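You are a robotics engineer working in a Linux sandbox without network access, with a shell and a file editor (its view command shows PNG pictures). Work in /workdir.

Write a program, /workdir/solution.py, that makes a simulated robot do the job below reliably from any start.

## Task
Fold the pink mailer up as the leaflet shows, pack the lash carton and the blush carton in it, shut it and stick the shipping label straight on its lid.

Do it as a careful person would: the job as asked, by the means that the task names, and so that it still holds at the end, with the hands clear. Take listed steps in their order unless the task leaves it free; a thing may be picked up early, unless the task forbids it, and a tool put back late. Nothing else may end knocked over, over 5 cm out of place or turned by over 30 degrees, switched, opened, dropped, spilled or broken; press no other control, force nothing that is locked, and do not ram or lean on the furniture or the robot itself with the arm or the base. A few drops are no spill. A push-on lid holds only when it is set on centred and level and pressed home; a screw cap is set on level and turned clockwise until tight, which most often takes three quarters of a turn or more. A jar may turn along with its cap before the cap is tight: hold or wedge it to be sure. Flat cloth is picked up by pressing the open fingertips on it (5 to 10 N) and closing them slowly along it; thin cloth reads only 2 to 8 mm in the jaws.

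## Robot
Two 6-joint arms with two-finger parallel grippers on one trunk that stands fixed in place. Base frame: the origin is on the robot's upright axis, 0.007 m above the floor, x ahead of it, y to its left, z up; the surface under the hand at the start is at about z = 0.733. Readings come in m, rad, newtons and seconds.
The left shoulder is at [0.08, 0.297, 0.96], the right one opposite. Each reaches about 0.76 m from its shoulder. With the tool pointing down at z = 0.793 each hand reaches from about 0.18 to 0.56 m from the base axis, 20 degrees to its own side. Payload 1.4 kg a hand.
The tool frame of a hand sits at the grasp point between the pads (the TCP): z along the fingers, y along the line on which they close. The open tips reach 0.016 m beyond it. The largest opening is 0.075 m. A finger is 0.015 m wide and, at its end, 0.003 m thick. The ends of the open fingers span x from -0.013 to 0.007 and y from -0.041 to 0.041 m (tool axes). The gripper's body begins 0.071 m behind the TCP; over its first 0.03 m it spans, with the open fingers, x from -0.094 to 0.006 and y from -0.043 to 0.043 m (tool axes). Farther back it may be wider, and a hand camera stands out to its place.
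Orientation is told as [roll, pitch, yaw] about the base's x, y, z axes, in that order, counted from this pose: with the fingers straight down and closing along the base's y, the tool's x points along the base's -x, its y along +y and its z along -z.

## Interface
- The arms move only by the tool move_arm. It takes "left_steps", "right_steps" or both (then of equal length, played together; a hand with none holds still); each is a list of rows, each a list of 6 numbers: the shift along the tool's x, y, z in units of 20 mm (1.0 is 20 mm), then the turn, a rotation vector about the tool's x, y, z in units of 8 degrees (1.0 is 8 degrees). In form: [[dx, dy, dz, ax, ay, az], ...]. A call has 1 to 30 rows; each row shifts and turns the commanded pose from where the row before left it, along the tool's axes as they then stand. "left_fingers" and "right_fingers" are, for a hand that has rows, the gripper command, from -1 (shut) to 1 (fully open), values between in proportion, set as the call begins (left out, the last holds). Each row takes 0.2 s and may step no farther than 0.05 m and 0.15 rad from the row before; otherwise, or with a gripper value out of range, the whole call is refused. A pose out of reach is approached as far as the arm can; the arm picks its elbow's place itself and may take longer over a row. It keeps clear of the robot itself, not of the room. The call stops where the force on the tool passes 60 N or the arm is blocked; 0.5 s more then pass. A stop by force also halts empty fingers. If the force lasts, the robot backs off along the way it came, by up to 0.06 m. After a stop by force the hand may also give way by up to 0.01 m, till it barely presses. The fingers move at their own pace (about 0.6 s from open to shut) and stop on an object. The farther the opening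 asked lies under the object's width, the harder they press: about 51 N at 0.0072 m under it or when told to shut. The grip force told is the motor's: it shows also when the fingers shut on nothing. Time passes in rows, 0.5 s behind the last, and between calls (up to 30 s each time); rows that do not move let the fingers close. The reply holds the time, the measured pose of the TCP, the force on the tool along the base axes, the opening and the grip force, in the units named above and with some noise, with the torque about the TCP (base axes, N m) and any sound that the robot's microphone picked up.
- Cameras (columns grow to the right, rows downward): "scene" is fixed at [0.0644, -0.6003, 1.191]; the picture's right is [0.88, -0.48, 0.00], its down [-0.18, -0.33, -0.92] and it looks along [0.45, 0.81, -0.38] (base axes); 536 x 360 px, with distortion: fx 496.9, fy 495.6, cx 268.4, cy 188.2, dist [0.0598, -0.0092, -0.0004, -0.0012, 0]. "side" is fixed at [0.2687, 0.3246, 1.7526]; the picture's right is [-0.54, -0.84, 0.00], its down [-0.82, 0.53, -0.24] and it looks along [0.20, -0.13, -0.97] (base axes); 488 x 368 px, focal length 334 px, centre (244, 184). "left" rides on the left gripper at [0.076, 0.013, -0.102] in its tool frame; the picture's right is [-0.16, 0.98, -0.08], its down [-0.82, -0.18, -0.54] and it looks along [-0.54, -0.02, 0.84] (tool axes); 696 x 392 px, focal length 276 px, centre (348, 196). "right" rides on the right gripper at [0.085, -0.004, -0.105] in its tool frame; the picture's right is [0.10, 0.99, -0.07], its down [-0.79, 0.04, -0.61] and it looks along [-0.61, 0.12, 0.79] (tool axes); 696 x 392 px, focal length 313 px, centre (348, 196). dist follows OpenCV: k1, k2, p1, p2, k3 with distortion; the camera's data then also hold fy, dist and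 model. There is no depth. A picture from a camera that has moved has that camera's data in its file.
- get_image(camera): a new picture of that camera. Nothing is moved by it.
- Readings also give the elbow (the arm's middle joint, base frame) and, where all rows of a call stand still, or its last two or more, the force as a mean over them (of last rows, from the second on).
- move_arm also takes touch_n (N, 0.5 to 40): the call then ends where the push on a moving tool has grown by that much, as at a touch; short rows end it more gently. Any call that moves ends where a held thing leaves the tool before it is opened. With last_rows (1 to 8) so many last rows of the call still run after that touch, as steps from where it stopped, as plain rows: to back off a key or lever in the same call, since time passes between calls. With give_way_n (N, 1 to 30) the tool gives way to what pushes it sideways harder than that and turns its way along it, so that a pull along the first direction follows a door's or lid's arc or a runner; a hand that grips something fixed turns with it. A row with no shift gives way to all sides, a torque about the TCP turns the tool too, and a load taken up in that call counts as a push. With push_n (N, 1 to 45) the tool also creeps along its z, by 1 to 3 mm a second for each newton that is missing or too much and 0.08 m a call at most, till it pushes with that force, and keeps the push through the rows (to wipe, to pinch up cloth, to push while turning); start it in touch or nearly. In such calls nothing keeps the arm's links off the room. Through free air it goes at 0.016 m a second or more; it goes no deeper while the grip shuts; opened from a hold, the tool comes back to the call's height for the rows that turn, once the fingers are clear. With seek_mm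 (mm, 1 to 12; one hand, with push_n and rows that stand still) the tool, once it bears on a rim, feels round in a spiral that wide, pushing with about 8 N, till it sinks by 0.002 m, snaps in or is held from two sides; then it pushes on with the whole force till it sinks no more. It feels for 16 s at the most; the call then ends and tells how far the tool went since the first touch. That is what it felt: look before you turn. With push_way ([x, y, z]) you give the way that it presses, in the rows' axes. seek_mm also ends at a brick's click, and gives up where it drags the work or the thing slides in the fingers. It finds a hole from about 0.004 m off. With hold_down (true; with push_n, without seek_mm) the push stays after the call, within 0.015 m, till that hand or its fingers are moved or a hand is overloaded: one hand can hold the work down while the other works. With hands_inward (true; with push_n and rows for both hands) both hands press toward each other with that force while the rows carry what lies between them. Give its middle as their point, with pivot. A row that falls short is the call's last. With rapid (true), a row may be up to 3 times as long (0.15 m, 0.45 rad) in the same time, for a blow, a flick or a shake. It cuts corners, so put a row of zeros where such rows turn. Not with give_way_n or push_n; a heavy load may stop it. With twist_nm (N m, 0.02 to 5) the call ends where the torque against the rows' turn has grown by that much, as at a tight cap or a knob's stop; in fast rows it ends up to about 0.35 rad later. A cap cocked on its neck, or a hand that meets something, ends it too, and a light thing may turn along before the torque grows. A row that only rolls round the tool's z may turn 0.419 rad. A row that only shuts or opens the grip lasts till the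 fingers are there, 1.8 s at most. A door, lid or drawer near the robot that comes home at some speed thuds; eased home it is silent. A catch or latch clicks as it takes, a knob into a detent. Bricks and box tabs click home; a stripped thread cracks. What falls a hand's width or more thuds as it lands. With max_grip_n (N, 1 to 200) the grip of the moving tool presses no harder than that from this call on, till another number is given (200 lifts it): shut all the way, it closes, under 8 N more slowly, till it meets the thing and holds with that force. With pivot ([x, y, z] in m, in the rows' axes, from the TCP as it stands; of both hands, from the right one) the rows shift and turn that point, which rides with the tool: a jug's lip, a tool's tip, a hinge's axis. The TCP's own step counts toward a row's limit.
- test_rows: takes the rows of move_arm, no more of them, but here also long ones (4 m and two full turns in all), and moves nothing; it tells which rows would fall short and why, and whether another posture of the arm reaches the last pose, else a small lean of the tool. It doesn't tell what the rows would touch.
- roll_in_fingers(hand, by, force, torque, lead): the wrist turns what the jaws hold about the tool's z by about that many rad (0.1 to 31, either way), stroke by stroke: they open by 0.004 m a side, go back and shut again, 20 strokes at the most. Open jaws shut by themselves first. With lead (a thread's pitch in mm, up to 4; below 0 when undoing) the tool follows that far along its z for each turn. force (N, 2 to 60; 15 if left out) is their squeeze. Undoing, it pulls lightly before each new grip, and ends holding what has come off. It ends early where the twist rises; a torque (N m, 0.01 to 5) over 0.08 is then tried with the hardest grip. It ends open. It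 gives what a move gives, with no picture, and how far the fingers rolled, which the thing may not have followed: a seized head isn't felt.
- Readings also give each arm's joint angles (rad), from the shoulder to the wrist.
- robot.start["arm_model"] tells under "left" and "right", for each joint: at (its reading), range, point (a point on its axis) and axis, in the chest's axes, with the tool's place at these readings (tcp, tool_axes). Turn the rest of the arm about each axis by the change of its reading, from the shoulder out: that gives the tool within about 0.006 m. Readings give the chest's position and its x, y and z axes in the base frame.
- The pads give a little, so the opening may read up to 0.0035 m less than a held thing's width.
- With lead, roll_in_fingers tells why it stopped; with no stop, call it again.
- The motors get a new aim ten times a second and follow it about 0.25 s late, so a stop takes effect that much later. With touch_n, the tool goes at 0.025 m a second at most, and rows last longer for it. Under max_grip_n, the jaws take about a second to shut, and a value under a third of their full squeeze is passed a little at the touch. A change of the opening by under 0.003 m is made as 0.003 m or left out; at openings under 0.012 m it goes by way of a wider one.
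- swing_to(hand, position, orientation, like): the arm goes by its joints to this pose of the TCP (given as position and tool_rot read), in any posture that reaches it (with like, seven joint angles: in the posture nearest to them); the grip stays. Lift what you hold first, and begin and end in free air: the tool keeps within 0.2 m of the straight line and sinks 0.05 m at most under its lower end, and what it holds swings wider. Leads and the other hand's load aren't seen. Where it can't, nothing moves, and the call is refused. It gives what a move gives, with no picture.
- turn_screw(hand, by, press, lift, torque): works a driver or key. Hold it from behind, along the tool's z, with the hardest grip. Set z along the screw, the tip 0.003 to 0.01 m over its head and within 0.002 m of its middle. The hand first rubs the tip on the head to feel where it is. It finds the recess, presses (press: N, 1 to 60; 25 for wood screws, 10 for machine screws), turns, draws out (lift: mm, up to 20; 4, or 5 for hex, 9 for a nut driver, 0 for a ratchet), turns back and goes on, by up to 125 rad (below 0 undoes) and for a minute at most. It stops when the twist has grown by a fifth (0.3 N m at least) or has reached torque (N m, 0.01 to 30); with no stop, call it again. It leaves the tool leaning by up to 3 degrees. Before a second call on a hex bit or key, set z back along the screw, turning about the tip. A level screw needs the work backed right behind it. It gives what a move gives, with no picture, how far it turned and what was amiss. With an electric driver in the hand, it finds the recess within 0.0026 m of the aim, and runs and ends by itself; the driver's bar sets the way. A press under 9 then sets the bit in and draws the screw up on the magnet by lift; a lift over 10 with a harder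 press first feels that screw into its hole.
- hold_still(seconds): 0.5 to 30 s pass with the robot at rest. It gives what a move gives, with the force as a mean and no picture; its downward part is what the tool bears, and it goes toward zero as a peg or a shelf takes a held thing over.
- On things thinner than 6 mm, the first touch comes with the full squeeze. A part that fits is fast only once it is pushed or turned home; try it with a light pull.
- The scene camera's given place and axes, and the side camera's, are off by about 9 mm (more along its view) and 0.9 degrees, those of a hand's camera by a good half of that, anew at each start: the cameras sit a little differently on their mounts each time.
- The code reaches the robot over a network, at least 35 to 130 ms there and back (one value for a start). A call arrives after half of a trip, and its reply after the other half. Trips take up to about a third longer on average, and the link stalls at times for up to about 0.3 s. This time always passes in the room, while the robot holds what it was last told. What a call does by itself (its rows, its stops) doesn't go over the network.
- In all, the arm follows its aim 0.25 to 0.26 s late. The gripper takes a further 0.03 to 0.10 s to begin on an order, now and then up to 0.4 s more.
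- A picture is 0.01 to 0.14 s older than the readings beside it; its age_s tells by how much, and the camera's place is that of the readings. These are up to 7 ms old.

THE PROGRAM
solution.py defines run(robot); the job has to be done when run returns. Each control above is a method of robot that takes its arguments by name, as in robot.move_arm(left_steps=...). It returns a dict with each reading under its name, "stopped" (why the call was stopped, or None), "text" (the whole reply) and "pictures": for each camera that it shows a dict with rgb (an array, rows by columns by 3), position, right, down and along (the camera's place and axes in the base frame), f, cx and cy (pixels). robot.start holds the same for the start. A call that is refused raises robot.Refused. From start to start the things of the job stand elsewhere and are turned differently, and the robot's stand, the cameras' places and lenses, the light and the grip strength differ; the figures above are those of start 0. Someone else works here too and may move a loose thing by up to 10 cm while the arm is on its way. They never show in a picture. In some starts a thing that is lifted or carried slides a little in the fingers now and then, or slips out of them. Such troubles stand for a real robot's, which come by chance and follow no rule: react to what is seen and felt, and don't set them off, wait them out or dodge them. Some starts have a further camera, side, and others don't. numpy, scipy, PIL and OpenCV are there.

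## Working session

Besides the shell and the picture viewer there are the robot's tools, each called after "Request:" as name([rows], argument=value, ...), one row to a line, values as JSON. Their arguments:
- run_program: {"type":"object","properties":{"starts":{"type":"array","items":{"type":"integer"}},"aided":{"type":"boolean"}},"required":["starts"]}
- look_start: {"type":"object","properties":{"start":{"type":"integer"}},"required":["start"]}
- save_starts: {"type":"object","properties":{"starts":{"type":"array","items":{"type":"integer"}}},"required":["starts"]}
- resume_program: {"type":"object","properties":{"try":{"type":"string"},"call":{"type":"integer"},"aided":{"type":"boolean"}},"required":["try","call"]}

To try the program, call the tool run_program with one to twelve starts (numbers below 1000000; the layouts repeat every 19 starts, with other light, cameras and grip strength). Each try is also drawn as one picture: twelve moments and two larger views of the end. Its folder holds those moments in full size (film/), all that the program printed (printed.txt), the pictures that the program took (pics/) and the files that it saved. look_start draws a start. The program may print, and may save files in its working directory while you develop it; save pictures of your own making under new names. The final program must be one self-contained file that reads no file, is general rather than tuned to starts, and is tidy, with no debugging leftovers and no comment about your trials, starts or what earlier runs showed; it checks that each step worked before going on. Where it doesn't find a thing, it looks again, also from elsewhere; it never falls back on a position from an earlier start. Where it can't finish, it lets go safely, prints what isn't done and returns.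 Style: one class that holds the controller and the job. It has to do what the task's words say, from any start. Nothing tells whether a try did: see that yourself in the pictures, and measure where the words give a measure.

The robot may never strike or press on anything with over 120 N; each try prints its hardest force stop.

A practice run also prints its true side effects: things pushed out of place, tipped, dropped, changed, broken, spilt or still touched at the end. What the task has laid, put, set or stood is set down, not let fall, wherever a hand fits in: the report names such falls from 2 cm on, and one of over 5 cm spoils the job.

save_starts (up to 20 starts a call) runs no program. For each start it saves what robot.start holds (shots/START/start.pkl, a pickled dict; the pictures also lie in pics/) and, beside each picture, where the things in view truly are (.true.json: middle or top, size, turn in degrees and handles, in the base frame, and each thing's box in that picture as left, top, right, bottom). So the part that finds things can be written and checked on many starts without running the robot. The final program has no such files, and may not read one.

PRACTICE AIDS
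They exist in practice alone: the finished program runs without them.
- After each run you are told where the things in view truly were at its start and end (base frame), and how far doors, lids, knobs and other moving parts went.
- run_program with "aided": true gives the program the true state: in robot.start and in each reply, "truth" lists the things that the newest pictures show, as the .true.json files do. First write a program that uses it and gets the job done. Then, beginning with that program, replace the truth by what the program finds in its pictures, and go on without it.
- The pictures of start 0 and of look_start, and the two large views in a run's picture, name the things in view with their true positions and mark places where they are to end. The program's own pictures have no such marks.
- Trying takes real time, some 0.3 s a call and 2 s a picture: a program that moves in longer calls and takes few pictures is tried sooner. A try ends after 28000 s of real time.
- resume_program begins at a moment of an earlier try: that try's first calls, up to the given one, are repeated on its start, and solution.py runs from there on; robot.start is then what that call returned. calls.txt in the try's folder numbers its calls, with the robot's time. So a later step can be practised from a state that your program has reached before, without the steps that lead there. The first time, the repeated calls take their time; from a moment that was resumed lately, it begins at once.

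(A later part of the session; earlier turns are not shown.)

```bash
cd /workdir && cat src/g_label.py src/h_job.py src/z_run.py; cat build.sh b.sh; cat dev/devlib.py dev/e30.py
```

```text
    # ---------------------------------------------------------------- the label

    def on_label(self, frame, dip, rake, back=0, up=0):
        """The path point at which the right hand has the label's near end between its jaws."""
        tilt = turn(0, -dip * DEG)
        return spot(frame, (rake * abs(rake) / 90, -29.5 - back, up), aimed(tilt @ slant(90, 90 + rake), tilt @ slant(90, rake)))

    def on_top(self, hand, x, y, up, press=0):
        """The path point at which shut fingertips press on the shut lid."""
        return self.near(hand, (x, y, LID_TOP + up), slant(25, 0), (-1, 0, 0), (0, 0, -press))

    def turn_mailer(self, target):
        """Turns the shut mailer left to a pose, with fingers behind its left end and in front of its right end."""
        def beside(*steps):
            return {hand: [self.near(hand, (-70, sign * (62 + gap), z), slant(15, 0), (-1, 0, 0)) for gap, z in steps]
                    for hand, sign in SIDE.items()}

        self.move(fingers=dict.fromkeys(SIDE, 0), speed=200, **beside((18, 140), (18, 45)))
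        self.move(speed=60, **beside((0, 45))); status(self, "beside", *SIDE)
        self.box = target
        self.move(speed=40, **beside((0, 45), (0, 45))); status(self, "turned", *SIDE)
        self.move(**beside((16, 45), (16, 120)))
        self.locate(SIDE)

    def label_approach(self, dip, rake):
        """How wide the jaws open to take the label, and the path points that bring them down before its end."""
        width = 26 + 1.2 * (dip - 25)
        back = 31 - width / 2 * np.sin(dip * DEG)
        return width, [self.on_label(self.label, dip, rake, back, up) for up in (75, 40, 0)]

    def label_grasp(self, box):
        """The best way to bring the label to a mailer at this pose: its merit, the label's frame on the lid, dip and rake."""
        def rated(yaw, dip, rake):
            lid = box @ level_pose(0, 0, LID_TOP, yaw)
            ease = self.ease("right", *self.label_approach(dip, rake)[1], self.on_label(lid, 18 + rake**2 / 200, rake, 22, 4), feeder=False)
            return min(ease, 12) - (dip + abs(rake)) / 6, lid, dip, rake

        return max((rated(*option) for option in product((0, np.pi), range(25, 51, 5), range(-39, 40, 13))), key=lambda way: way[0])

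    def take_label(self):
        """Pinches the label's free end and peels it off the feeder; gives its frame on the lid and the grasp's rake."""
        self.find_label()
        turned = level_pose(*self.box[:3, 3], -57 * DEG)
        if self.label_grasp(turned)[0] > self.label_grasp(self.box)[0] + 8:
            self.turn_mailer(turned)
            self.find_label()
        merit, lid, dip, rake = self.label_grasp(self.box)
        point = partial(self.on_label, self.label, dip, rake)
        width, path = self.label_approach(dip, rake)
        self.move(fingers={"right": width}, speed=200, right=path)
        self.settle("right"); status(self, f"before {dip} {rake} {merit:.0f}", "right")
        self.move(speed=60, right=[point()])
        self.settle("right", within=2)
        self.grip("right"); status(self, "grip", "right")
        self.way_back["right"] = [point(10, 70), point()]
        self.move(speed=60, right=[point(10, 70)])
        return lid, rake

    def lay_label(self, lid, rake):
        """Lines the held label up over the lid by the left camera, lays it on and presses it down."""
        point = partial(self.on_label, lid, 18 + rake**2 / 200, rake)
        self.move(speed=120, right=[point(0, 70), point(-2, 40)])
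        self.move(fingers={"left": 75}, speed=200, left=[self.near("left", (x, 20, 165), slant(8, 0), (-1, 0, 0)) for x in (-200, -28)])
        self.settle("right"); status(self, "above", "right")
        usual = self.tip("right") @ invert(self.on_label(BASE, -6, rake)[0])
        held = self.trace_label([self.look("left")], usual)
        require(held is not None, "the label was not seen in the jaws")
        slip = invert(held) @ usual; dprint('slip', slip[:2, 3], yaw_of(slip) / DEG); cartons(self)
        if np.linalg.norm(carry(slip, LABEL) - LABEL, axis=1).max() > 5:
            lid = lid @ slip
            self.move(right=[point(-2, 40)])
            self.settle("right")
        self.way_back.clear()
        self.move(fingers={"left": 0}, speed=50, right=[point(-2, 26), point(1, 14), point(3, 4)], left=[self.goal["left"]]); status(self, "down", "right")
        self.move(speed=100, left=[self.on_top("left", 0, 15 * np.sign(lid[0, 1]), *step) for step in ((15,), (0,), (0, 8), (0, 8))]); status(self, "press", "left", "right")
        self.move(fingers={"right": 14}, speed=40, right=[point(3, 8)] * 3 + [point(24, 9)]); status(self, "out", "right")
        self.move(right=[(pose((0, -aside, 0)) @ point(24, up)[0], SLACK) for aside, up in ((40, 30), (110, 80), (230, 90))]); status(self, "away", "right")
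        self.move(speed=100, left=[self.on_top("left", 0, 15 * np.sign(lid[0, 1]), up) for up in (0, 12)] + [
            self.on_top("left", x, y, *step) for x, y in ((0, -10), (-14, -30), (20, -30), (20, 30), (-14, 30))
            for step in ((12,), (0,), (0, 6), (0, 6), (0,), (12,))]); status(self, "dabbed", "left")

    # ---------------------------------------------------------------- the job, stage by stage

    def survey(self):
        self.look_round(self.calibrate())
        self.find_label()
        self.plan_places(); dprint({k: v[:2, 3].round().tolist() for k, v in self.places.items()}, self.corner[:2, 3])

    def lay_out(self):
        self.clear_room()
        self.locate(SIDE)
        self.bring_blank()

    def raise_walls(self):
        angles = self.angles
        if max(angles["front"], angles["back"]) < 12:
            self.bring_blank()
            self.bend_back_wall(self.places["walls"])
            self.locate(["left"], {"back": 22, "left back ear": 22})
            require(angles["back"] >= 12, "the back wall stayed flat")
        if angles["front"] < 20:
            self.raise_front_wall()
        else:
            self.take_front_wall("right", partial(self.on_front_wall, "right", max(40, angles["front"])))
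        self.crease_front_wall()
        self.raise_back_wall()
        self.leave_front_wall("right")
        self.locate(SIDE, {"front": 61, "back": 90, "lid": -32, "left back ear": -41, "right back ear": -41, "left front ear": 16})
        require(angles["front"] > 40 and angles["back"] > 70, "a wall sprang back too far")

    def build_side(self, hand):
        angles, outer, inner = self.angles, hand + " outer", hand + " inner"
        self.hold_front_wall(OTHER[hand], self.places[hand])
        self.locate([hand])
        if angles[outer] < 75:
            self.heard = []
            for berth, wall in product((0, 4, 8), ("back", "front")):
                if angles[f"{hand} {wall} ear"] < 68:
                    self.fold_ear(hand, wall, berth)
                    self.locate([hand], {f"{hand} {wall} ear": 85})
            require(min(angles[hand + " back ear"], angles[hand + " front ear"]) >= 62, "an ear sprang back too far")
            if angles[outer] < 28:
                if not self.rolled:
                    self.right_back_wall(hand)
                self.lift_side(hand)
                self.locate([hand], {outer: 44, inner: 0})
                require(angles[outer] >= 28, "the outer wall stayed down")
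            self.roll_side(hand)
            self.lock_side(hand)
        for tries in range(3):
            self.locate([hand], {outer: 90, inner: 86})
            require(angles[outer] >= 75, "the inner wall did not lock")
            self.press_ridge(hand)
            if self.clicked():
                break
            require(tries < 2, "the tabs did not click home")
            self.lock_side(hand, above=True)
        self.leave_front_wall(OTHER[hand])
        self.locate(SIDE, {outer: 90, inner: 90})
        require(angles[outer] >= 75, "the side came open again")
        loose = set(self.loose_creases()) | {hand + " top"}
        self.rolled.add(hand)
        angles.update(dict.fromkeys(loose - set(self.loose_creases()), 90))

    def pack(self):
        self.move(right=[self.near("right", (-260, -80, 150), slant(20, 25), slant(90, -120))])
        shifts = dict.fromkeys(CARTONS, 0)
        for _ in range(12):
            self.look_into_tray()
            name = next((name for name in CARTONS if self.jut(name) > 1 + 1.5 * shifts[name]), None)
            if name is None:
                return self.locate(SIDE)
            if self.in_tray(self.cartons[name][0]):
                self.shift_carton(name)
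                shifts[name] += 1
            else:
                self.bring_carton(name)
        raise RuntimeError("a carton is not in its place in the tray")

    def bend_flaps(self, hand):
        """Folds the lid's wing on a hand's side; the right hand then creases the tuck flap too."""
        angles, wing = self.angles, hand + " wing"
        self.hold_front_wall(OTHER[hand], self.places["lid"] if hand == "left" else None)
        self.locate([hand])
        if angles[wing] < 40:
            self.turn_wing(hand)
        for least, jaws in ((83, 14), (82, 12), (80, 0)):
            if angles[wing] < least:
                self.fold_wing(hand, jaws)
                self.locate([hand], {wing: 85})
        require(angles[wing] >= 80, "the wing sprang back too far")
        if hand == "right":
            self.fold_tuck(hand)
        self.leave_front_wall(OTHER[hand])
        self.locate(SIDE, {"lid": 0, "tuck": 44} if hand == "right" else ())
        require(hand == "left" or angles["tuck"] > 25, "the tuck flap sprang back too far")

    def shut(self):
        if self.angles["lid"] < 30:
            self.lower_lid()
            self.locate(SIDE, {"lid": 43, "tuck": self.angles["tuck"]})
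        if self.angles["lid"] < 66:
            self.tuck_in()
            self.locate(SIDE, {"lid": 88, "tuck": 90})
            require(self.angles["lid"] >= 66, "the tuck flap did not stay in")
        self.press_lid()
        self.angles["tuck"] = 90
        self.locate(SIDE, {"lid": 90})
        require(self.angles["lid"] > 87.5, "the lid is not home")

    def stick_label(self):
        if not self.label_on_lid():
            self.lay_label(*self.take_label())
            require(self.label_on_lid(), "the label does not lie straight on the lid")

    def label_on_lid(self):
        views = self.look_from(left=self.on_top("left", 25, 0, 70))
        label = self.trace_label(views, self.box @ pose((0, 0, LID_TOP)), hidden=-99); cartons(self); dprint('on lid', label is not None and ((invert(self.box) @ label)[:2, 3], wrap(yaw_of(label) - yaw_of(self.box)) / DEG))
        self.move(speed=220, left=[self.stand_by("left")])
        return label is not None and abs(wrap(yaw_of(label) - yaw_of(self.box))) < 8 * DEG

    def back_off(self):
        """Puts back what a hand carries, lets go of the mailer and takes both hands clear."""
        for hand in sorted(SIDE, key=lambda name: -self.load[name][0, 2]):
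            with suppress(RuntimeError):
                if hand in self.way_back:
                    self.move(speed=100, **{hand: self.rise(hand, 90) + self.way_back.pop(hand)})
            with suppress(RuntimeError):
                here = self.tip(hand)
                self.move(fingers={hand: min(75, self.opening(hand) + 30)}, **{hand: [(here, SLACK)] * 3})
                self.move(**{hand: [(here @ pose((0, 0, -45)), SLACK)]})
            with suppress(RuntimeError):
                self.move(**{hand: self.rise(hand)})
            with suppress(RuntimeError):
                self.move(**{hand: [self.stand_by(hand)]})

    def stages(self):
        return {"finding the things": self.survey,
                "laying the blank out": self.lay_out,
                "raising the front and back walls": self.raise_walls,
                "folding the right side": partial(self.build_side, "right"),
                "folding the left side": partial(self.build_side, "left"),
                "packing the cartons": self.pack,
                "folding the left wing": partial(self.bend_flaps, "left"),
                "folding the right wing and the tuck flap": partial(self.bend_flaps, "right"),
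                "shutting the lid": self.shut,
                "sticking the label on": self.stick_label}

    def attempt(self, name, stage):
        """Does a stage; after a trouble it backs off, sees how things stand and tries again. Tells whether it worked."""
        for tries in range(4):
            try:
                if tries and self.places:
                    self.locate(SIDE, self.angles)
                stage()
                return True
            except (RuntimeError, self.robot.Refused) as trouble:
                print(f"Trouble while {name}: {trouble}."); troubled(self)
                self.back_off()
        return False

    def work(self):
        stages = self.stages()
        for index, (name, stage) in enumerate(stages.items()):
            if not self.attempt(name, stage):
                print("Not done: " + ", ".join(list(stages)[index:]) + ".")
                return
        print("The mailer is folded, packed, shut and labelled.")


def run(robot):
    MailerJob(robot).work()
#!/bin/bash
# build.sh exp.py : dev build ; build.sh : final
cd /workdir
if [ -n "$1" ]; then cat src/[a-y]_*.py dev/devlib.py $@ > solution.py; echo "K=${K:-99}" >> solution.py; cat src/[a-y]_*.py dev/devlib.py > lib.py; else cat src/*.py > solution.py; fi
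python3 -m py_compile solution.py
#!/bin/bash
# b.sh K : dev build that runs K steps
cd /workdir; K=$1 ./build.sh dev/e30.py
FAILS=5

# ======================= development only =======================
import pickle, time, os, sys, traceback
np.set_printoptions(precision=1,suppress=True,linewidth=220)
_f=None; _p=print
def dprint(*a,**k):
    global _f
    if not os.path.basename(os.getcwd())[:3].isdigit(): return _p(*a,**k)
    if _f is None: _f=open('out.txt','w')
    _p(*a,**k,file=_f,flush=True)
class Rec:
    def __init__(s,robot):
        s.rep=None; s.opt={}; s.r=robot; s.start=robot.start; s.Refused=robot.Refused; s.log=[('start',{},robot.start,None)]; s.job=None; s.n=0; s.T={}; s.upd(robot.start)
    def upd(s,r):
        s.fresh={t['name']:t for t in r.get('truth') or []}; s.T.update(s.fresh)
    def __getattr__(s,name):
        def f(**k):
            r=getattr(s.r,name)(**k); s.n+=1; s.upd(r); q=dict(r); q['n']=s.n
            if q.get('pictures') and not s.rep: q['pictures']={c:{**p,'rgb':cv2.imencode('.png',p['rgb'])[1]} for c,p in q['pictures'].items()}
            s.log.append((name,k,q,pickle.dumps({a:getattr(s.job,a,None) for a in('aim','goal','box','angles','trim','load','held','rolled','cartons','label','way_back','adrift')}) if s.job else None))
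            e=[l for l in r['text'].split('\n') if l and not l.startswith(('left_','right_','chest','time','taken','stops so')) and 'joints allow' not in l]
            if e and name!='test_rows': dprint('   !',s.n,r.get('time'),e)
            return r
        return f
    def save(s): pickle.dump(s.log,open('log.pkl','wb'))
TRUE_NAME={k:'pink mailer '+{'front':'front wall','back':'back wall','tuck':'tuck flap'}.get(k,k).replace('outer','outer wall').replace('inner','inner wall').replace('top','wall top').replace('wing','lid wing') for k in PANELS if k!='floor'}
def true_angles(T): return {k:T[n]['now'] for k,n in TRUE_NAME.items() if n in T}
BENT={}
def bent(j,h,g):
    a=np.linalg.norm(to_rotvec(g[:3,:3]))/DEG
    if a>2: BENT[h[0]]=max(BENT.get(h[0],0),round(a))
def snap(j,*a,**k):
    if j.robot.rep: j.robot.rep.snap(*a,**k)
def short(n): return ''.join(w[0] for w in n.split()[2:])
def true_box(T):
    m=T['pink mailer']; y=m['yaw']*DEG
    for n in('outer wall',):
        a,b=T.get('pink mailer right '+n),T.get('pink mailer left '+n)
        if a and b and 'pivot' in a: d=np.array(a['pivot'])-b['pivot']; y=np.arctan2(d[1],d[0])
    return level_pose(*(np.array(m['centre'])*1e3-[0,0,1.35]),y)
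def status(j,tag='',*hands):
    R=j.robot; s=f'[{R.n} {j.reading["time"]}] {tag}'
    for h in hands: s+=f' {h[0]}{(j.box[:3,:3].T@(j.tip(h)-j.goal[h][0])[:3,3]).round()+0} F{(j.box[:3,:3].T@j.force(h)).round()} w{j.opening(h):.1f}'
    if 'pink mailer' in R.fresh and j.box is not None:
        d=invert(j.box)@getattr(j,'gauge',BASE)@true_box(R.fresh); s+=f' box{d[:3,3].round()} {yaw_of(d)/DEG:.0f}'+(f' tilt{R.fresh["pink mailer"]["tilt"]}' if R.fresh["pink mailer"]["tilt"] else '')
    s+=' '+' '.join(f"{short(n)}={t['now']:.0f}" for n,t in sorted(R.fresh.items()) if 'now' in t and abs(t['now'])>2.5)
    if BENT: s+=f' BENT{BENT}'; BENT.clear()
    if R.rep: s+=' | '+' '.join(f'{k}:{f:.0f}'.replace(' ','_') for k,f in R.rep.touch.items() if f>.3); R.rep.touch={}
    dprint(s.replace('.  ',' ').replace('. ',' ').replace('.]',']').replace('  ',' '))
def keep(j,tag):
    d={k:v for k,v in j.__dict__.items() if k not in('robot',)}; d['reading']={k:v for k,v in d['reading'].items() if k!='pictures'}
    if j.robot.rep: return j.robot.opt.get('nokeep') or pickle.dump((j.robot.rep.state(),d),open(f'/workdir/st/{tag}.pkl','wb'))
    pickle.dump((j.robot.n,tag,d),open(f'state_{j.robot.n}_{tag}.pkl','wb')); dprint('== state',j.robot.n,tag)
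def make_job(robot):
    """fresh job, or the kept state that matches a resumed moment"""
    import glob
    R=Rec(robot)
    if robot.start.get('time',1)==0: j=MailerJob(R); R.job=j; return j,None
    st=robot.start; late=st['text'].startswith('taken')
    if late: st=robot.hold_still(seconds=.5)
    for f in sorted(glob.glob('/workdir/runs/*/state_*.pkl'),reverse=True):
        n,tag,d=pickle.load(open(f,'rb')); r=d['reading']
        if f.split('/')[-2].split('_')[1]==os.getcwd().split('_')[-1] and abs(r['time']-st['time'])<.25+3*late and all(np.abs(np.array(r[k])-st[k]).max()<.003 for k in('left_position','right_position')):
            j=MailerJob.__new__(MailerJob); j.__dict__.update(d); upgrade(j); j.robot=R; j.reading=st; R.job=j; R.n=n; dprint('resumed',f); return j,tag
    raise Exception('no state '+str({k:v for k,v in st.items() if k in ('time','left_position','right_position')}))
def rpy(r,p,y): return Rotation.from_euler('xyz',[r,p,y],degrees=True).as_matrix()@DOWN
def run(robot):
    j,tag=make_job(robot)
    try: experiment(j,tag)
    except Exception: dprint(' <'.join(f'{f.name}:{f.lineno}' for f in traceback.extract_tb(sys.exc_info()[2])[:0:-1]),repr(sys.exc_info()[1])[:150])
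    finally: j.robot.save()
def replay(run):
    """job (from the run's or its parent's kept state) and its views"""
    import glob
    L=pickle.load(open(run+'/log.pkl','rb')); fs=sorted(glob.glob(run+'/state_*.pkl'),key=lambda f:int(f.split('state_')[1].split('_')[0]))
    first=open(run+'/out.txt').readline()
    if first.startswith('resumed'): fs=[first.split()[1]]
    j=MailerJob.__new__(MailerJob); j.__dict__.update(pickle.load(open(fs[0],'rb'))[2]); V=[]; T={}
    for name,k,r,st in L:
        if 'left_position' in r: j.reading=r
        if st: j.__dict__.update(pickle.loads(st))
        fresh={t['name']:t for t in r.get('truth') or []}; T={**T,**fresh}
        if name=='get_image':
            c=k['camera']; v=dict(r['pictures'][c],name=c,n=r['n'],T=T,fresh=fresh,reading=j.reading,box=j.box,angles=getattr(j,'angles',None)); v['rgb']=cv2.imdecode(v['rgb'],1)
            if c in SIDE: v.update(joints=j.read_joints(c),eye=j.tool(c)@j.mount[c])
            else: v['eye']=j.fixed_eye[c]
            V.append(v)
    return j,V,L
def dirn(lean,az): return np.array([np.sin(lean*DEG)*np.cos(az*DEG),np.sin(lean*DEG)*np.sin(az*DEG),-np.cos(lean*DEG)])
def upgrade(j):
    j.__dict__.setdefault('adrift',set()); j.__dict__.setdefault('held',j.box)
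    if not hasattr(j,'load'): j.load={h:SLACK for h in SIDE}; j.goal={h:(g[0],SLACK) for h,g in j.goal.items()}
def contacts(j):
    import mujoco
    r=j.robot.rep; f=np.zeros(6); o=[]
    for i in range(r.d.ncon):
        mujoco.mj_contactForce(r.m,r.d,i,f); a,b=sorted(r.gn[x] for x in r.d.contact.geom[i])
        if f[0]>.2 and (a[1]!='.' or 1): o.append(f'{a}/{b}{carry(invert(j.box),r.d.contact.pos[i]*1e3).round()}{j.box[:3,:3].T@r.d.contact.frame[i].reshape(3,3).T@f[:3]}')
    dprint('      ',*o)
OPT={}
def O(k,v): return OPT.get(k,v)
def moments(j):
    r=j.robot.rep; d=r.d; m=r.m
    dprint({k:(round(d.qfrc_passive[m.jnt_dofadr[r.j[i]]],2),round(d.qpos[r.q[i]]/DEG),round(r.peak[i]/DEG)) for i,k in enumerate(r.names) if k in('back','lid','front','left wing')})
    for i,h in enumerate(SIDE): dprint(h,j.read_joints(h)/DEG,np.round(d.actuator_force[8*i:8*i+6]*10),j.trim[h]/DEG)
def gauge(j):
    if not hasattr(j,'gauge'): j.gauge=j.box@invert(true_box(j.robot.T))
    return j.gauge
def seen(j,doubt,names):
    R=j.robot; nm=lambda k:''.join(w[0] for w in k.split())
    if 'pink mailer' not in R.T: return dprint(f'[{R.n} {j.reading["time"]}] seen {100*doubt:.0f}% {j.box[:2,3].round()} {yaw_of(j.box)/DEG+90:.0f}',*[f'{nm(k)}={j.angles[k]:.0f}' for k in names])
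    A=true_angles(R.T); gauge(j); R.fresh=R.T
    status(j,f'seen {100*doubt:.0f}% '+' '.join(f'{nm(k)}{j.angles[k]-A.get(k,0):+.0f}' for k in names if abs(j.angles[k]-A.get(k,0))>3.5))
def troubled(j):
    dprint('TROUBLE',' <'.join(f'{f.name}:{f.lineno}' for f in traceback.extract_tb(sys.exc_info()[2])[:0:-1] if f.name not in('require','send','move')),str(sys.exc_info()[1])[:150])
    j.robot.fails=j.robot.__dict__.get('fails',0)+1
    if j.robot.fails>=O('fails',FAILS): raise Exception('too many')
def true_pose(j,n):
    t=j.robot.T[n]; return gauge(j)@level_pose(*np.array(t['centre'])*1e3,t['yaw']*DEG)
def cartons(j,rel=True):
    if 'pink mailer' not in j.robot.T: return
    for n in('lash carton','blush carton','shipping label'):
        F=(invert(gauge(j)@true_box(j.robot.T)) if rel else BASE)@true_pose(j,n); dprint('   ',n.split()[0],F[:3,3].round(),round(yaw_of(F)/DEG),j.robot.T[n]['tilt'],end='')
    dprint()
CORNER={1:(257,559,4),2:(385,634,-12),3:(213,540,9),6:(375,487,-11),8:(197,513,14),12:(463,549,-15),17:(404,635,-11),18:(397,494,-10)}
def fake(j):
    rng=np.random.default_rng(int(j.robot.opt.get('seed',0))); nz=O('noise',0)
    def fc(self,n):
        F=true_pose(self,n+' carton'); F[2,3]=self.table; self.look_from(left=self.pointing('left',F[:3,3],95)); self.cartons[n]=F,np.array(self.robot.T[n+' carton']['size'][:2])*1e3; return self.cartons[n]
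    def mc(self,view,n):
        F=true_pose(self,n+' carton'); F[2,3]=self.table+CARD; return F if self.in_tray(F) else None
    def fm(self,views,names,widely=False):
        self.look('scene'); self.box=gauge(self)@true_box(self.robot.T)@level_pose(*rng.normal(0,1.7*nz,2),0,rng.normal(0,1.3*nz)*DEG); self.box[2,3]=self.table; A=true_angles(self.robot.T)
        if max(abs(A[k]-self.angles[k]) for k in self.loose_creases() if k not in names or k=='tuck')>40: names=self.loose_creases()
        self.angles.update({k:A[k]+rng.normal(0,3*nz) for k in names})
        for h in SIDE:
            if h+' inner' in names: self.angles[h+' top']=self.angles[h+' inner']=(A[h+' top']+A[h+' inner'])/2
        return 0.
    M=MailerJob; M.find_carton=fc; M.carton_in_tray=mc; M.fit_mailer=fm; M.evidence=lambda s,v:v; M.find_label=lambda s:s.look_from(right=s.pointing('right',s.label[:3,3],80))
    j.colours={}
    if j.corner is None:
        j.label=true_pose(j,'shipping label'); j.middle=np.clip(j.box[1,3],-100,100); x,y,a=CORNER.get(int(j.robot.opt.get('n',9)),(200,680,0)); j.corner=level_pose(x,y,j.table,a*DEG)
        for n in CARTONS: F=true_pose(j,n+' carton'); F[2,3]=j.table; j.cartons[n]=F,np.array(j.robot.T[n+' carton']['size'][:2])*1e3
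        j.plan_places()
TAGS='cal placed walls rside lside packed wing1 tuck shut label'.split()
def experiment(j,tag):
    if j.robot.rep: fake(j); tag=tag or 'cal'
    todo=list(zip(TAGS,j.stages().items()))[:9 if j.robot.rep else 10]
    for t,(name,f) in todo[TAGS.index(tag)+1 if tag else 0:][:int(j.robot.opt.get('k',K))]:
        if not j.attempt(name,f): return dprint('FAILED',t)
        if 'pink mailer' in j.robot.T: gauge(j)
        keep(j,t)
    dprint('DONE',t)
LOWB=[]
```

```bash
cd /workdir && for d in runs/133*; do echo "$d $(tail -1 $d/out.txt) canted=$(grep -c canted $d/out.txt) fw=$(grep -c '] 170' $d/out.txt) t=$(grep -o '^\[[0-9]* [0-9.]*\]' $d/out.txt | tail -1) $(grep -o 'before [0-9]* -\?[0-9]* -\?[0-9]*' $d/out.txt|tail -1)"; grep "lash .*blush .*shipping" $d/out.txt | tail -1; done; cat x.sh y.sh z.sh l.sh; ls runs/133_start307
```

```text
runs/133_start307 DONE label canted=2 fw=4 t=[589 880.7] before 25 -13 5
    lash [25.  4. 11.] 0 0    blush [-48.   4.  19.] 0 20    shipping [ 5. -2. 63.] 0 2
runs/133_start310 DONE label canted=0 fw=4 t=[617 928.3] before 50 -39 -3
    lash [28. -9. 10.] 160 0    blush [-47.  20.  11.] 159 0    shipping [-5.  3. 63.] 2 2
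runs/133_start311 DONE label canted=0 fw=2 t=[570 836.9] before 35 0 5
    lash [27. -5. 11.] 0 0    blush [-53.   2.  11.] 180 0    shipping [-1.  2. 63.] 1 2
runs/133_start332 DONE label canted=2 fw=2 t=[580 874.2] before 25 0 8
    lash [26.  3. 12.] -180 0    blush [-50.   3.  12.] -90 0    shipping [ 3. -1. 64.] 1 2
runs/133_start343 DONE label canted=0 fw=4 t=[580 850.6] before 35 0 6
    lash [23.  1. 12.] 2 0    blush [-56.   1.  11.] -90 0    shipping [-1.  6. 64.] 1 2
runs/133_start347 DONE label canted=0 fw=3 t=[661 899.0] before 40 -13 3
    lash [31.  4. 11.] 0 0    blush [-55.  -2.  12.] -89 0    shipping [ 2.  5. 64.] 1 2
runs/133_start348 DONE label canted=1 fw=2 t=[608 862.5] before 50 -39 -3
    lash [33. -5. 10.] 157 0    blush [-45.  20.  11.] 157 0    shipping [-5.  3. 63.] 2 2
runs/133_start350 DONE label canted=0 fw=3 t=[573 789.5] before 25 -26 -6
    lash [26.  3. 10.] 2 0    blush [-47.   1.  12.] -87 0    shipping [ 2.  4. 63.] 0 2
runs/133_start353 DONE label canted=0 fw=4 t=[551 794.3] before 25 0 7
    lash [31.  1. 11.] -1 0    blush [-48.   1.  11.] -1 0    shipping [ 1.  6. 64.] 0 2
runs/133_start357 DONE label canted=0 fw=3 t=[565 789.4] before 25 -13 6
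    lash [24.  0. 11.] -179 0    blush [-49.  -3.  12.] -177 0    shipping [ 2.  2. 64.] 0 2
runs/133_start358 DONE label canted=0 fw=4 t=[628 866.0] before 25 0 8
    lash [31. -0. 11.] 0 0    blush [-45.   5.  11.] -89 0    shipping [ 8. -2. 63.] 0 2
runs/133_start359 DONE label canted=0 fw=4 t=[557 808.1] before 25 -13 6
    lash [28.  3. 11.] -176 0    blush [-48.  -1.  11.] -178 0    shipping [ 5. -4. 63.] 0 2
#!/bin/bash
# x.sh run from to : log lines between two call numbers
awk -v a=$2 -v b=$3 '/^\[/{n=substr($1,2)+0} n>=a&&n<=b' /workdir/runs/$1/out.txt | grep -vE "\] seen|\[.stops so far: .*. *\]$" | sed -E "s/ F\[[^]]*\]//g; s/^\[([0-9]+) [0-9.]+\]/\1/; s/ (${H:-lbe|lfe|llw|l})=-?[0-9]+//g; s/\[ /[/g" | tr -s ' ' | cut -c1-${W:-150}
#!/bin/bash
sed -E "s/ F\[[^]]*\]//g; s/^\[([0-9]+) ([0-9.]+)\]/\1${T:+ \\2}/; s/ (${H:-lbe|lfe|rbe|rfe|liw|low|lwt|riw|row|rwt|bw|fw})=-?[0-9]+//g; s/\[ /[/g; s/-0([] ])/0\1/g" | tr -s ' ' | cut -c1-${W:-150}
#!/bin/bash
H='lbe|lfe|rbe|rfe|liw|low|lwt|riw|row|rwt|bw|fw|llw|rlw' W=${W:-230} /workdir/y.sh | sed -E 's/ w[0-9.]+//g'
#!/bin/bash
# last run's log, side stage
cd /workdir; r=${1:-$(ls runs | tail -1)}; date +%H:%M; cat runs/$r/out.txt | H=${H:-'lbe|lfe|llw|rlw|l|t|rbe|rfe|row|riw|rwt'} W=${W:-130} ./y.sh | sed -E 's/ box\[[^]]*\] -?[0-9]+//'
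calls.txt
film
film.png
log.pkl
out.txt
pics
printed.txt
solution.py
state_130_walls.pkl
state_235_rside.pkl
state_314_lside.pkl
state_32_cal.pkl
state_435_packed.pkl
state_478_wing1.pkl
state_525_tuck.pkl
state_564_shut.pkl
state_592_label.pkl
state_73_placed.pkl
```

```bash
cd /workdir && H='lbe|lfe|rbe|rfe|liw|low|lwt|riw|row|rwt|bw|fw|llw|rlw|l|t' ./x.sh 133_start307 314 480 | head -70; cat runs/133_start307/printed.txt | tail -20
```

```text
== state 314 lside
 lash [-369. -68. 8.] 107 0 blush [-310. 247. 8.] 124 0 shipping [374. 53. 74.] -10 0
323 over (18, np.float64(-18.373094177246095)) l[1 -1 0] w70.1 box[3 -2 0] -0
 ! 347 507.1 ['stopped in row 2 (left hand): the held thing left the tool; the commanded pose is now the measured one']
 g 45.6 45.1 4.4
348 grip l[2 -3 -1] w45.1 box[3 -2 0] -0
 ! 349 508.9 ['stopped in row 2 (left hand): the held thing left the tool; the commanded pose is now the measured one']
350 up l[3 -3 -3] w45.1 box[3 -2 0] -0
357 down l[0 -1 0] w45.1 box[3 -2 0] -0
lash [25. 6.5 2.7] 0 [93.5 45.6] -5.7
 lash [23. 3. 11.] 0 0 blush [-310. 247. 8.] 124 0 shipping [374. 53. 74.] -10 0
367 over (36, np.float64(7.6253410339355465)) l[0 0 -1] w75.0 box[-1 -2 0] -0
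 g 49.6 51.2 4.3
385 grip l[1 0 -2] w51.2 box[-1 -2 0] -0
386 up l[1 -6 -12] w51.2 box[-1 -2 0] -0
389 down l[2 -5 -3] w51.2 box[-1 -2 0] -0
lash [25. 6.5 2.7] 0 [93.5 45.6] -2.5
 lash [23. 3. 11.] 0 0 blush [-361. 170. 8.] 99 0 shipping [374. 53. 74.] -10 0
398 over (18, np.float64(6.2156219482421875)) l[1 0 0] w75.0 box[1 -1 0] -0
 g 49.5 51.2 4.0
416 grip l[0 0 -1] w51.2 box[1 -1 0] -0
417 up l[1 -5 -10] w51.2 box[1 -1 0] -0
424 down l[-1 1 5] w51.2 box[1 -1 0] -0
lash [30.5 6.5 2.7] 0 [93.5 45.6] -4.2
blush [-44.4 6.8 2.7] 3 [52.8 49.5] -5.1
 lash [24. 3. 11.] 0 0 blush [-47. 3. 19.] 0 21 shipping [374. 53. 74.] -10 0
== state 435 packed
438 grip r[1 -1 1] w2.5 box[1 1 0] -0
440 hold r[2 -7 2] w2.5 box[1 -9 0] -0
446 astride l[0 0 2] w44.2 box[2 -1 0] 0 BENT{'l': 13}
448 upright l[2 -2 -1] w2.1 box[2 -1 0] -0 BENT{'l': 6}
449 turned l[2 0 0] w2.1 box[2 -1 0] -0
450 off l[1 3 0] w43.7 box[2 -1 0] -0
451 at l[0 1 -1] w65.5 box[2 -1 0] -0
452 90 l[7 -1 0] w65.5 box[2 -1 0] -0
453 135 l[3 7 7] w65.7 box[2 -1 0] -0
454 170 l[-7 2 1] w13.9 box[2 -1 0] -0
455 off l[-1 0 0] w65.8 box[2 -1 0] -0
461 at l[0 0 -2] w66.1 box[2 2 0] 0
462 90 l[9 -3 1] w66.1 box[2 2 0] 0
463 135 l[2 5 7] w66.1 box[2 2 0] 0
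464 170 l[-5 -1 1] w11.7 box[2 2 0] 0
465 off l[-1 0 0] w66.1 box[2 2 0] 0
== state 478 wing1
```

```bash
cd /workdir && cat > strip.py <<'E'
import re,sys,glob
t=''.join(open(f).read() for f in sorted(glob.glob((sys.argv[1] if len(sys.argv)>1 else 'src')+'/*.py')))
D=r'(status|snap|seen|dprint|cartons|troubled|bent)\('
t=re.sub(r'(?m)^ *'+D+r'.*\n','',t)
t=re.sub(r'(?m); *'+D+r'.*$','',t)
sys.stdout.write(t)
E
python3 - <<'E'
import re
p='/workdir/src/f_lid.py'; t=open(p).read()
t=re.sub(r"""O\(['"]\w+['"],\s*(-?[\d.]+)\)""",r'\1',t); open(p,'w').write(t)
E
grep -n "O(" src/*.py | grep -v "MORPH" | head; sed -i 's#else cat src/\*.py > solution.py#else python3 strip.py > solution.py#' build.sh; ./build.sh; awk 'length>120' solution.py | wc -l; awk 'length>125' solution.py | wc -l; wc solution.py; cat ed.py; python3 - <<'E'
import ast
t=ast.parse(open('/workdir/solution.py').read())
print([n.name for n in t.body if isinstance(n,ast.FunctionDef) and not ast.get_docstring(n)])
c=[n for n in t.body if isinstance(n,ast.ClassDef)][0]
print([n.name for n in c.body if isinstance(n,ast.FunctionDef) and not ast.get_docstring(n)])
E
which black pyflakes flake8 ruff pycodestyle
```

```text
78
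45
  2028  14174 114393 solution.py
def sub(f,a,b,n=1):
    f='/workdir/'+(f if '/' in f else 'src/'+f+'.py'); s=open(f).read(); assert s.count(a)>=1,(f,a); assert n!=1 or s.count(a)==1,('many',f,a); open(f,'w').write(s.replace(a,b))
['require', 'from_rotvec', 'to_rotvec', 'pose', 'level_pose', 'yaw_of', 'invert', 'carry', 'between', 'unit', 'wrap', 'ball_gap', 'camera_pose', 'in_view', 'log_colour', 'run']
['__init__', 'read_tool', 'read_joints', 'tool', 'opening', 'force', 'look', 'wait', 'clicked', 'on_floor', 'grip_card', 'leave_front_wall', 'on_strip', 'fold_tuck', 'holds', 'in_tray', 'survey', 'lay_out', 'raise_walls', 'build_side', 'pack', 'shut', 'stick_label', 'label_on_lid', 'stages', 'work']which: no black in (/usr/local/sbin:/usr/local/bin:/usr/sbin:/usr/bin:/sbin:/bin)
which: no pyflakes in (/usr/local/sbin:/usr/local/bin:/usr/sbin:/usr/bin:/sbin:/bin)
which: no flake8 in (/usr/local/sbin:/usr/local/bin:/usr/sbin:/usr/bin:/sbin:/bin)
which: no ruff in (/usr/local/sbin:/usr/local/bin:/usr/sbin:/usr/bin:/sbin:/bin)
which: no pycodestyle in (/usr/local/sbin:/usr/local/bin:/usr/sbin:/usr/bin:/sbin:/bin)
```

```bash
cd /workdir && cat > reg.py <<'E'
"""reg.py run... : replays recorded replies to solution.py and compares its calls with the recorded ones"""
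import sys,pickle,time,numpy as np,cv2,importlib.util
sp=importlib.util.spec_from_file_location('sol','/workdir/solution.py'); S=importlib.util.module_from_spec(sp); sp.loader.exec_module(S)
class Diff(BaseException): pass
class Mock:
    class Refused(Exception): pass
    def __init__(s,run): s.L=pickle.load(open(run+'/log.pkl','rb')); s.start=s.L[0][2]; s.i=0; s.worst=0; s.bad=[]
    def __getattr__(s,name):
        def f(**k):
            s.i+=1
            if s.i>=len(s.L): raise Diff('beyond the end')
            if name=='get_image' and s.L[s.i][1]!=k:
                for j in range(s.i+1,min(s.i+4,len(s.L))):
                    if s.L[j][0]!='get_image': break
                    if s.L[j][1]==k: s.L[s.i],s.L[j]=s.L[j],s.L[s.i]; break
            n,kk,r,_=s.L[s.i]
            if name=='swing_to' and n!=name: s.i-=1; raise s.Refused('x')
            if n!=name or set(k)!=set(kk): raise Diff(f'call {s.i}: {name} {list(k)} vs {n} {list(kk)}')
            for a in k:
                if isinstance(k[a],str):
                    if k[a]!=kk[a]: raise Diff(f'call {s.i}: {k[a]} vs {kk[a]}')
                else:
                    d=np.abs(np.array(k[a])-kk[a]).max() if np.shape(k[a])==np.shape(kk[a]) else 99
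                    if d>0.02: s.bad.append((s.i,round(float(d),2)))
                    else: s.worst=max(s.worst,d)
            r=dict(r); r.pop('truth',None)
            if r.get('pictures'): r['pictures']={c:{**p,'rgb':cv2.imdecode(p['rgb'],1)} for c,p in r['pictures'].items()}
            return r
        return f
for run in sys.argv[1:]:
    m=Mock(run); t=time.process_time()
    try: S.run(m)
    except Diff as e: print('DIFF',e)
    print(run,m.i,'of',len(m.L)-1,'worst',round(m.worst,4),'bad',len(m.bad),m.bad[:12],'cpu',round(time.process_time()-t))
E
(time python3 reg.py runs/133_start307 & python3 reg.py runs/133_start310; wait) 2>&1 | tail
```

```text
DIFF call 113: move_arm ['left_steps'] vs move_arm ['left_steps', 'right_steps']
runs/133_start310 113 of 620 worst 0.01 bad 2 [(112, 0.04), (112, 0.02)] cpu 16
The mailer is folded, packed, shut and labelled.
runs/133_start307 592 of 592 worst 0.0197 bad 17 [(131, 99.0), (192, 0.12), (193, 0.21), (194, 0.05), (195, 0.24), (283, 0.03), (285, 0.03), (309, 99.0), (315, 99.0), (535, 0.04), (539, 0.02), (546, 99.0)] cpu 50

real	0m51.087s
user	0m50.382s
sys	0m0.207s
```

```bash
cd /workdir && mkdir -p base && python3 - <<'E'
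from ed import sub
sub('./reg.py',"            s.i+=1\n","            s.i+=1; s.out.append((name,k))\n")
sub('./reg.py',"s.bad=[]","s.bad=[]; s.out=[]")
sub('./reg.py',"    print(run,m.i,'of',len(m.L)-1,'worst',round(m.worst,4),'bad',len(m.bad),m.bad[:12],'cpu',round(time.process_time()-t))","""    f='/workdir/base/'+run.split('/')[-1]+'.pkl'; import os
    if not os.path.exists(f): pickle.dump(m.out,open(f,'wb'))
    B=pickle.load(open(f,'rb')); D=[]
    for i,((n,k),(nn,kk)) in enumerate(zip(m.out,B)):
        if n!=nn or set(k)!=set(kk) or any(k[a]!=kk[a] if isinstance(k[a],str) else np.shape(k[a])!=np.shape(kk[a]) or np.abs(np.array(k[a])-kk[a]).max()>1e-6 for a in k): D.append(i+1)
    print(run,m.i,'of',len(m.L)-1,'vs base',len(m.out),len(B),'differ',len(D),D[:12])""")
E
export PYTHONHASHSEED=1; ls -d runs/133* | xargs -P2 -n1 python3 reg.py 2>&1 | grep -v "^The mailer"
```

```text
DIFF call 113: move_arm ['left_steps'] vs move_arm ['left_steps', 'right_steps']
runs/133_start310 113 of 620 vs base 113 113 differ 0 []
DIFF call 428: move_arm ['left_steps', 'left_fingers'] vs move_arm ['left_steps']
runs/133_start311 428 of 573 vs base 428 428 differ 0 []
runs/133_start307 592 of 592 vs base 592 592 differ 0 []
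DIFF call 95: move_arm ['left_steps', 'right_steps'] vs move_arm ['left_steps']
runs/133_start343 95 of 583 vs base 95 95 differ 0 []
DIFF call 113: move_arm ['left_steps', 'right_steps'] vs move_arm ['left_steps']
runs/133_start347 113 of 664 vs base 113 113 differ 0 []
DIFF call 542: move_arm ['right_steps'] vs move_arm ['left_steps', 'right_steps']
runs/133_start332 542 of 583 vs base 542 542 differ 0 []
runs/133_start348 611 of 611 vs base 611 611 differ 0 []
runs/133_start350 576 of 576 vs base 576 576 differ 0 []
runs/133_start353 554 of 554 vs base 554 554 differ 0 []
runs/133_start357 568 of 568 vs base 568 568 differ 0 []
DIFF call 67: move_arm ['left_steps'] vs move_arm ['left_steps', 'right_steps']
runs/133_start358 67 of 631 vs base 67 67 differ 0 []
DIFF call 60: left vs right
runs/133_start359 60 of 560 vs base 60 60 differ 0 []
```

```bash
cd /workdir && awk 'length>120{print NR": "length}' solution.py | tr '\n' ' '
```

```text
242: 121 349: 121 395: 130 399: 128 401: 121 409: 123 533: 125 569: 121 764: 122 782: 124 785: 126 805: 129 853: 124 891: 121 976: 121 978: 121 982: 122 997: 127 1049: 121 1069: 129 1117: 140 1128: 140 1137: 122 1142: 126 1149: 137 1157: 124 1204: 121 1231: 128 1256: 125 1263: 146 1264: 127 1270: 122 1283: 127 1287: 123 1328: 126 1349: 145 1353: 136 1354: 122 1367: 121 1369: 135 1414: 123 1416: 125 1422: 183 1425: 132 1434: 174 1452: 137 1453: 149 1463: 132 1474: 125 1475: 160 1490: 140 1499: 126 1501: 143 1509: 124 1537: 148 1549: 128 1559: 140 1560: 175 1565: 134 1567: 195 1603: 122 1608: 128 1612: 158 1688: 121 1700: 127 1709: 128 1727: 125 1758: 123 1782: 129 1808: 126 1811: 140 1814: 132 1839: 136 1850: 124 1851: 133 1853: 125 1884: 131 2006: 121 
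```

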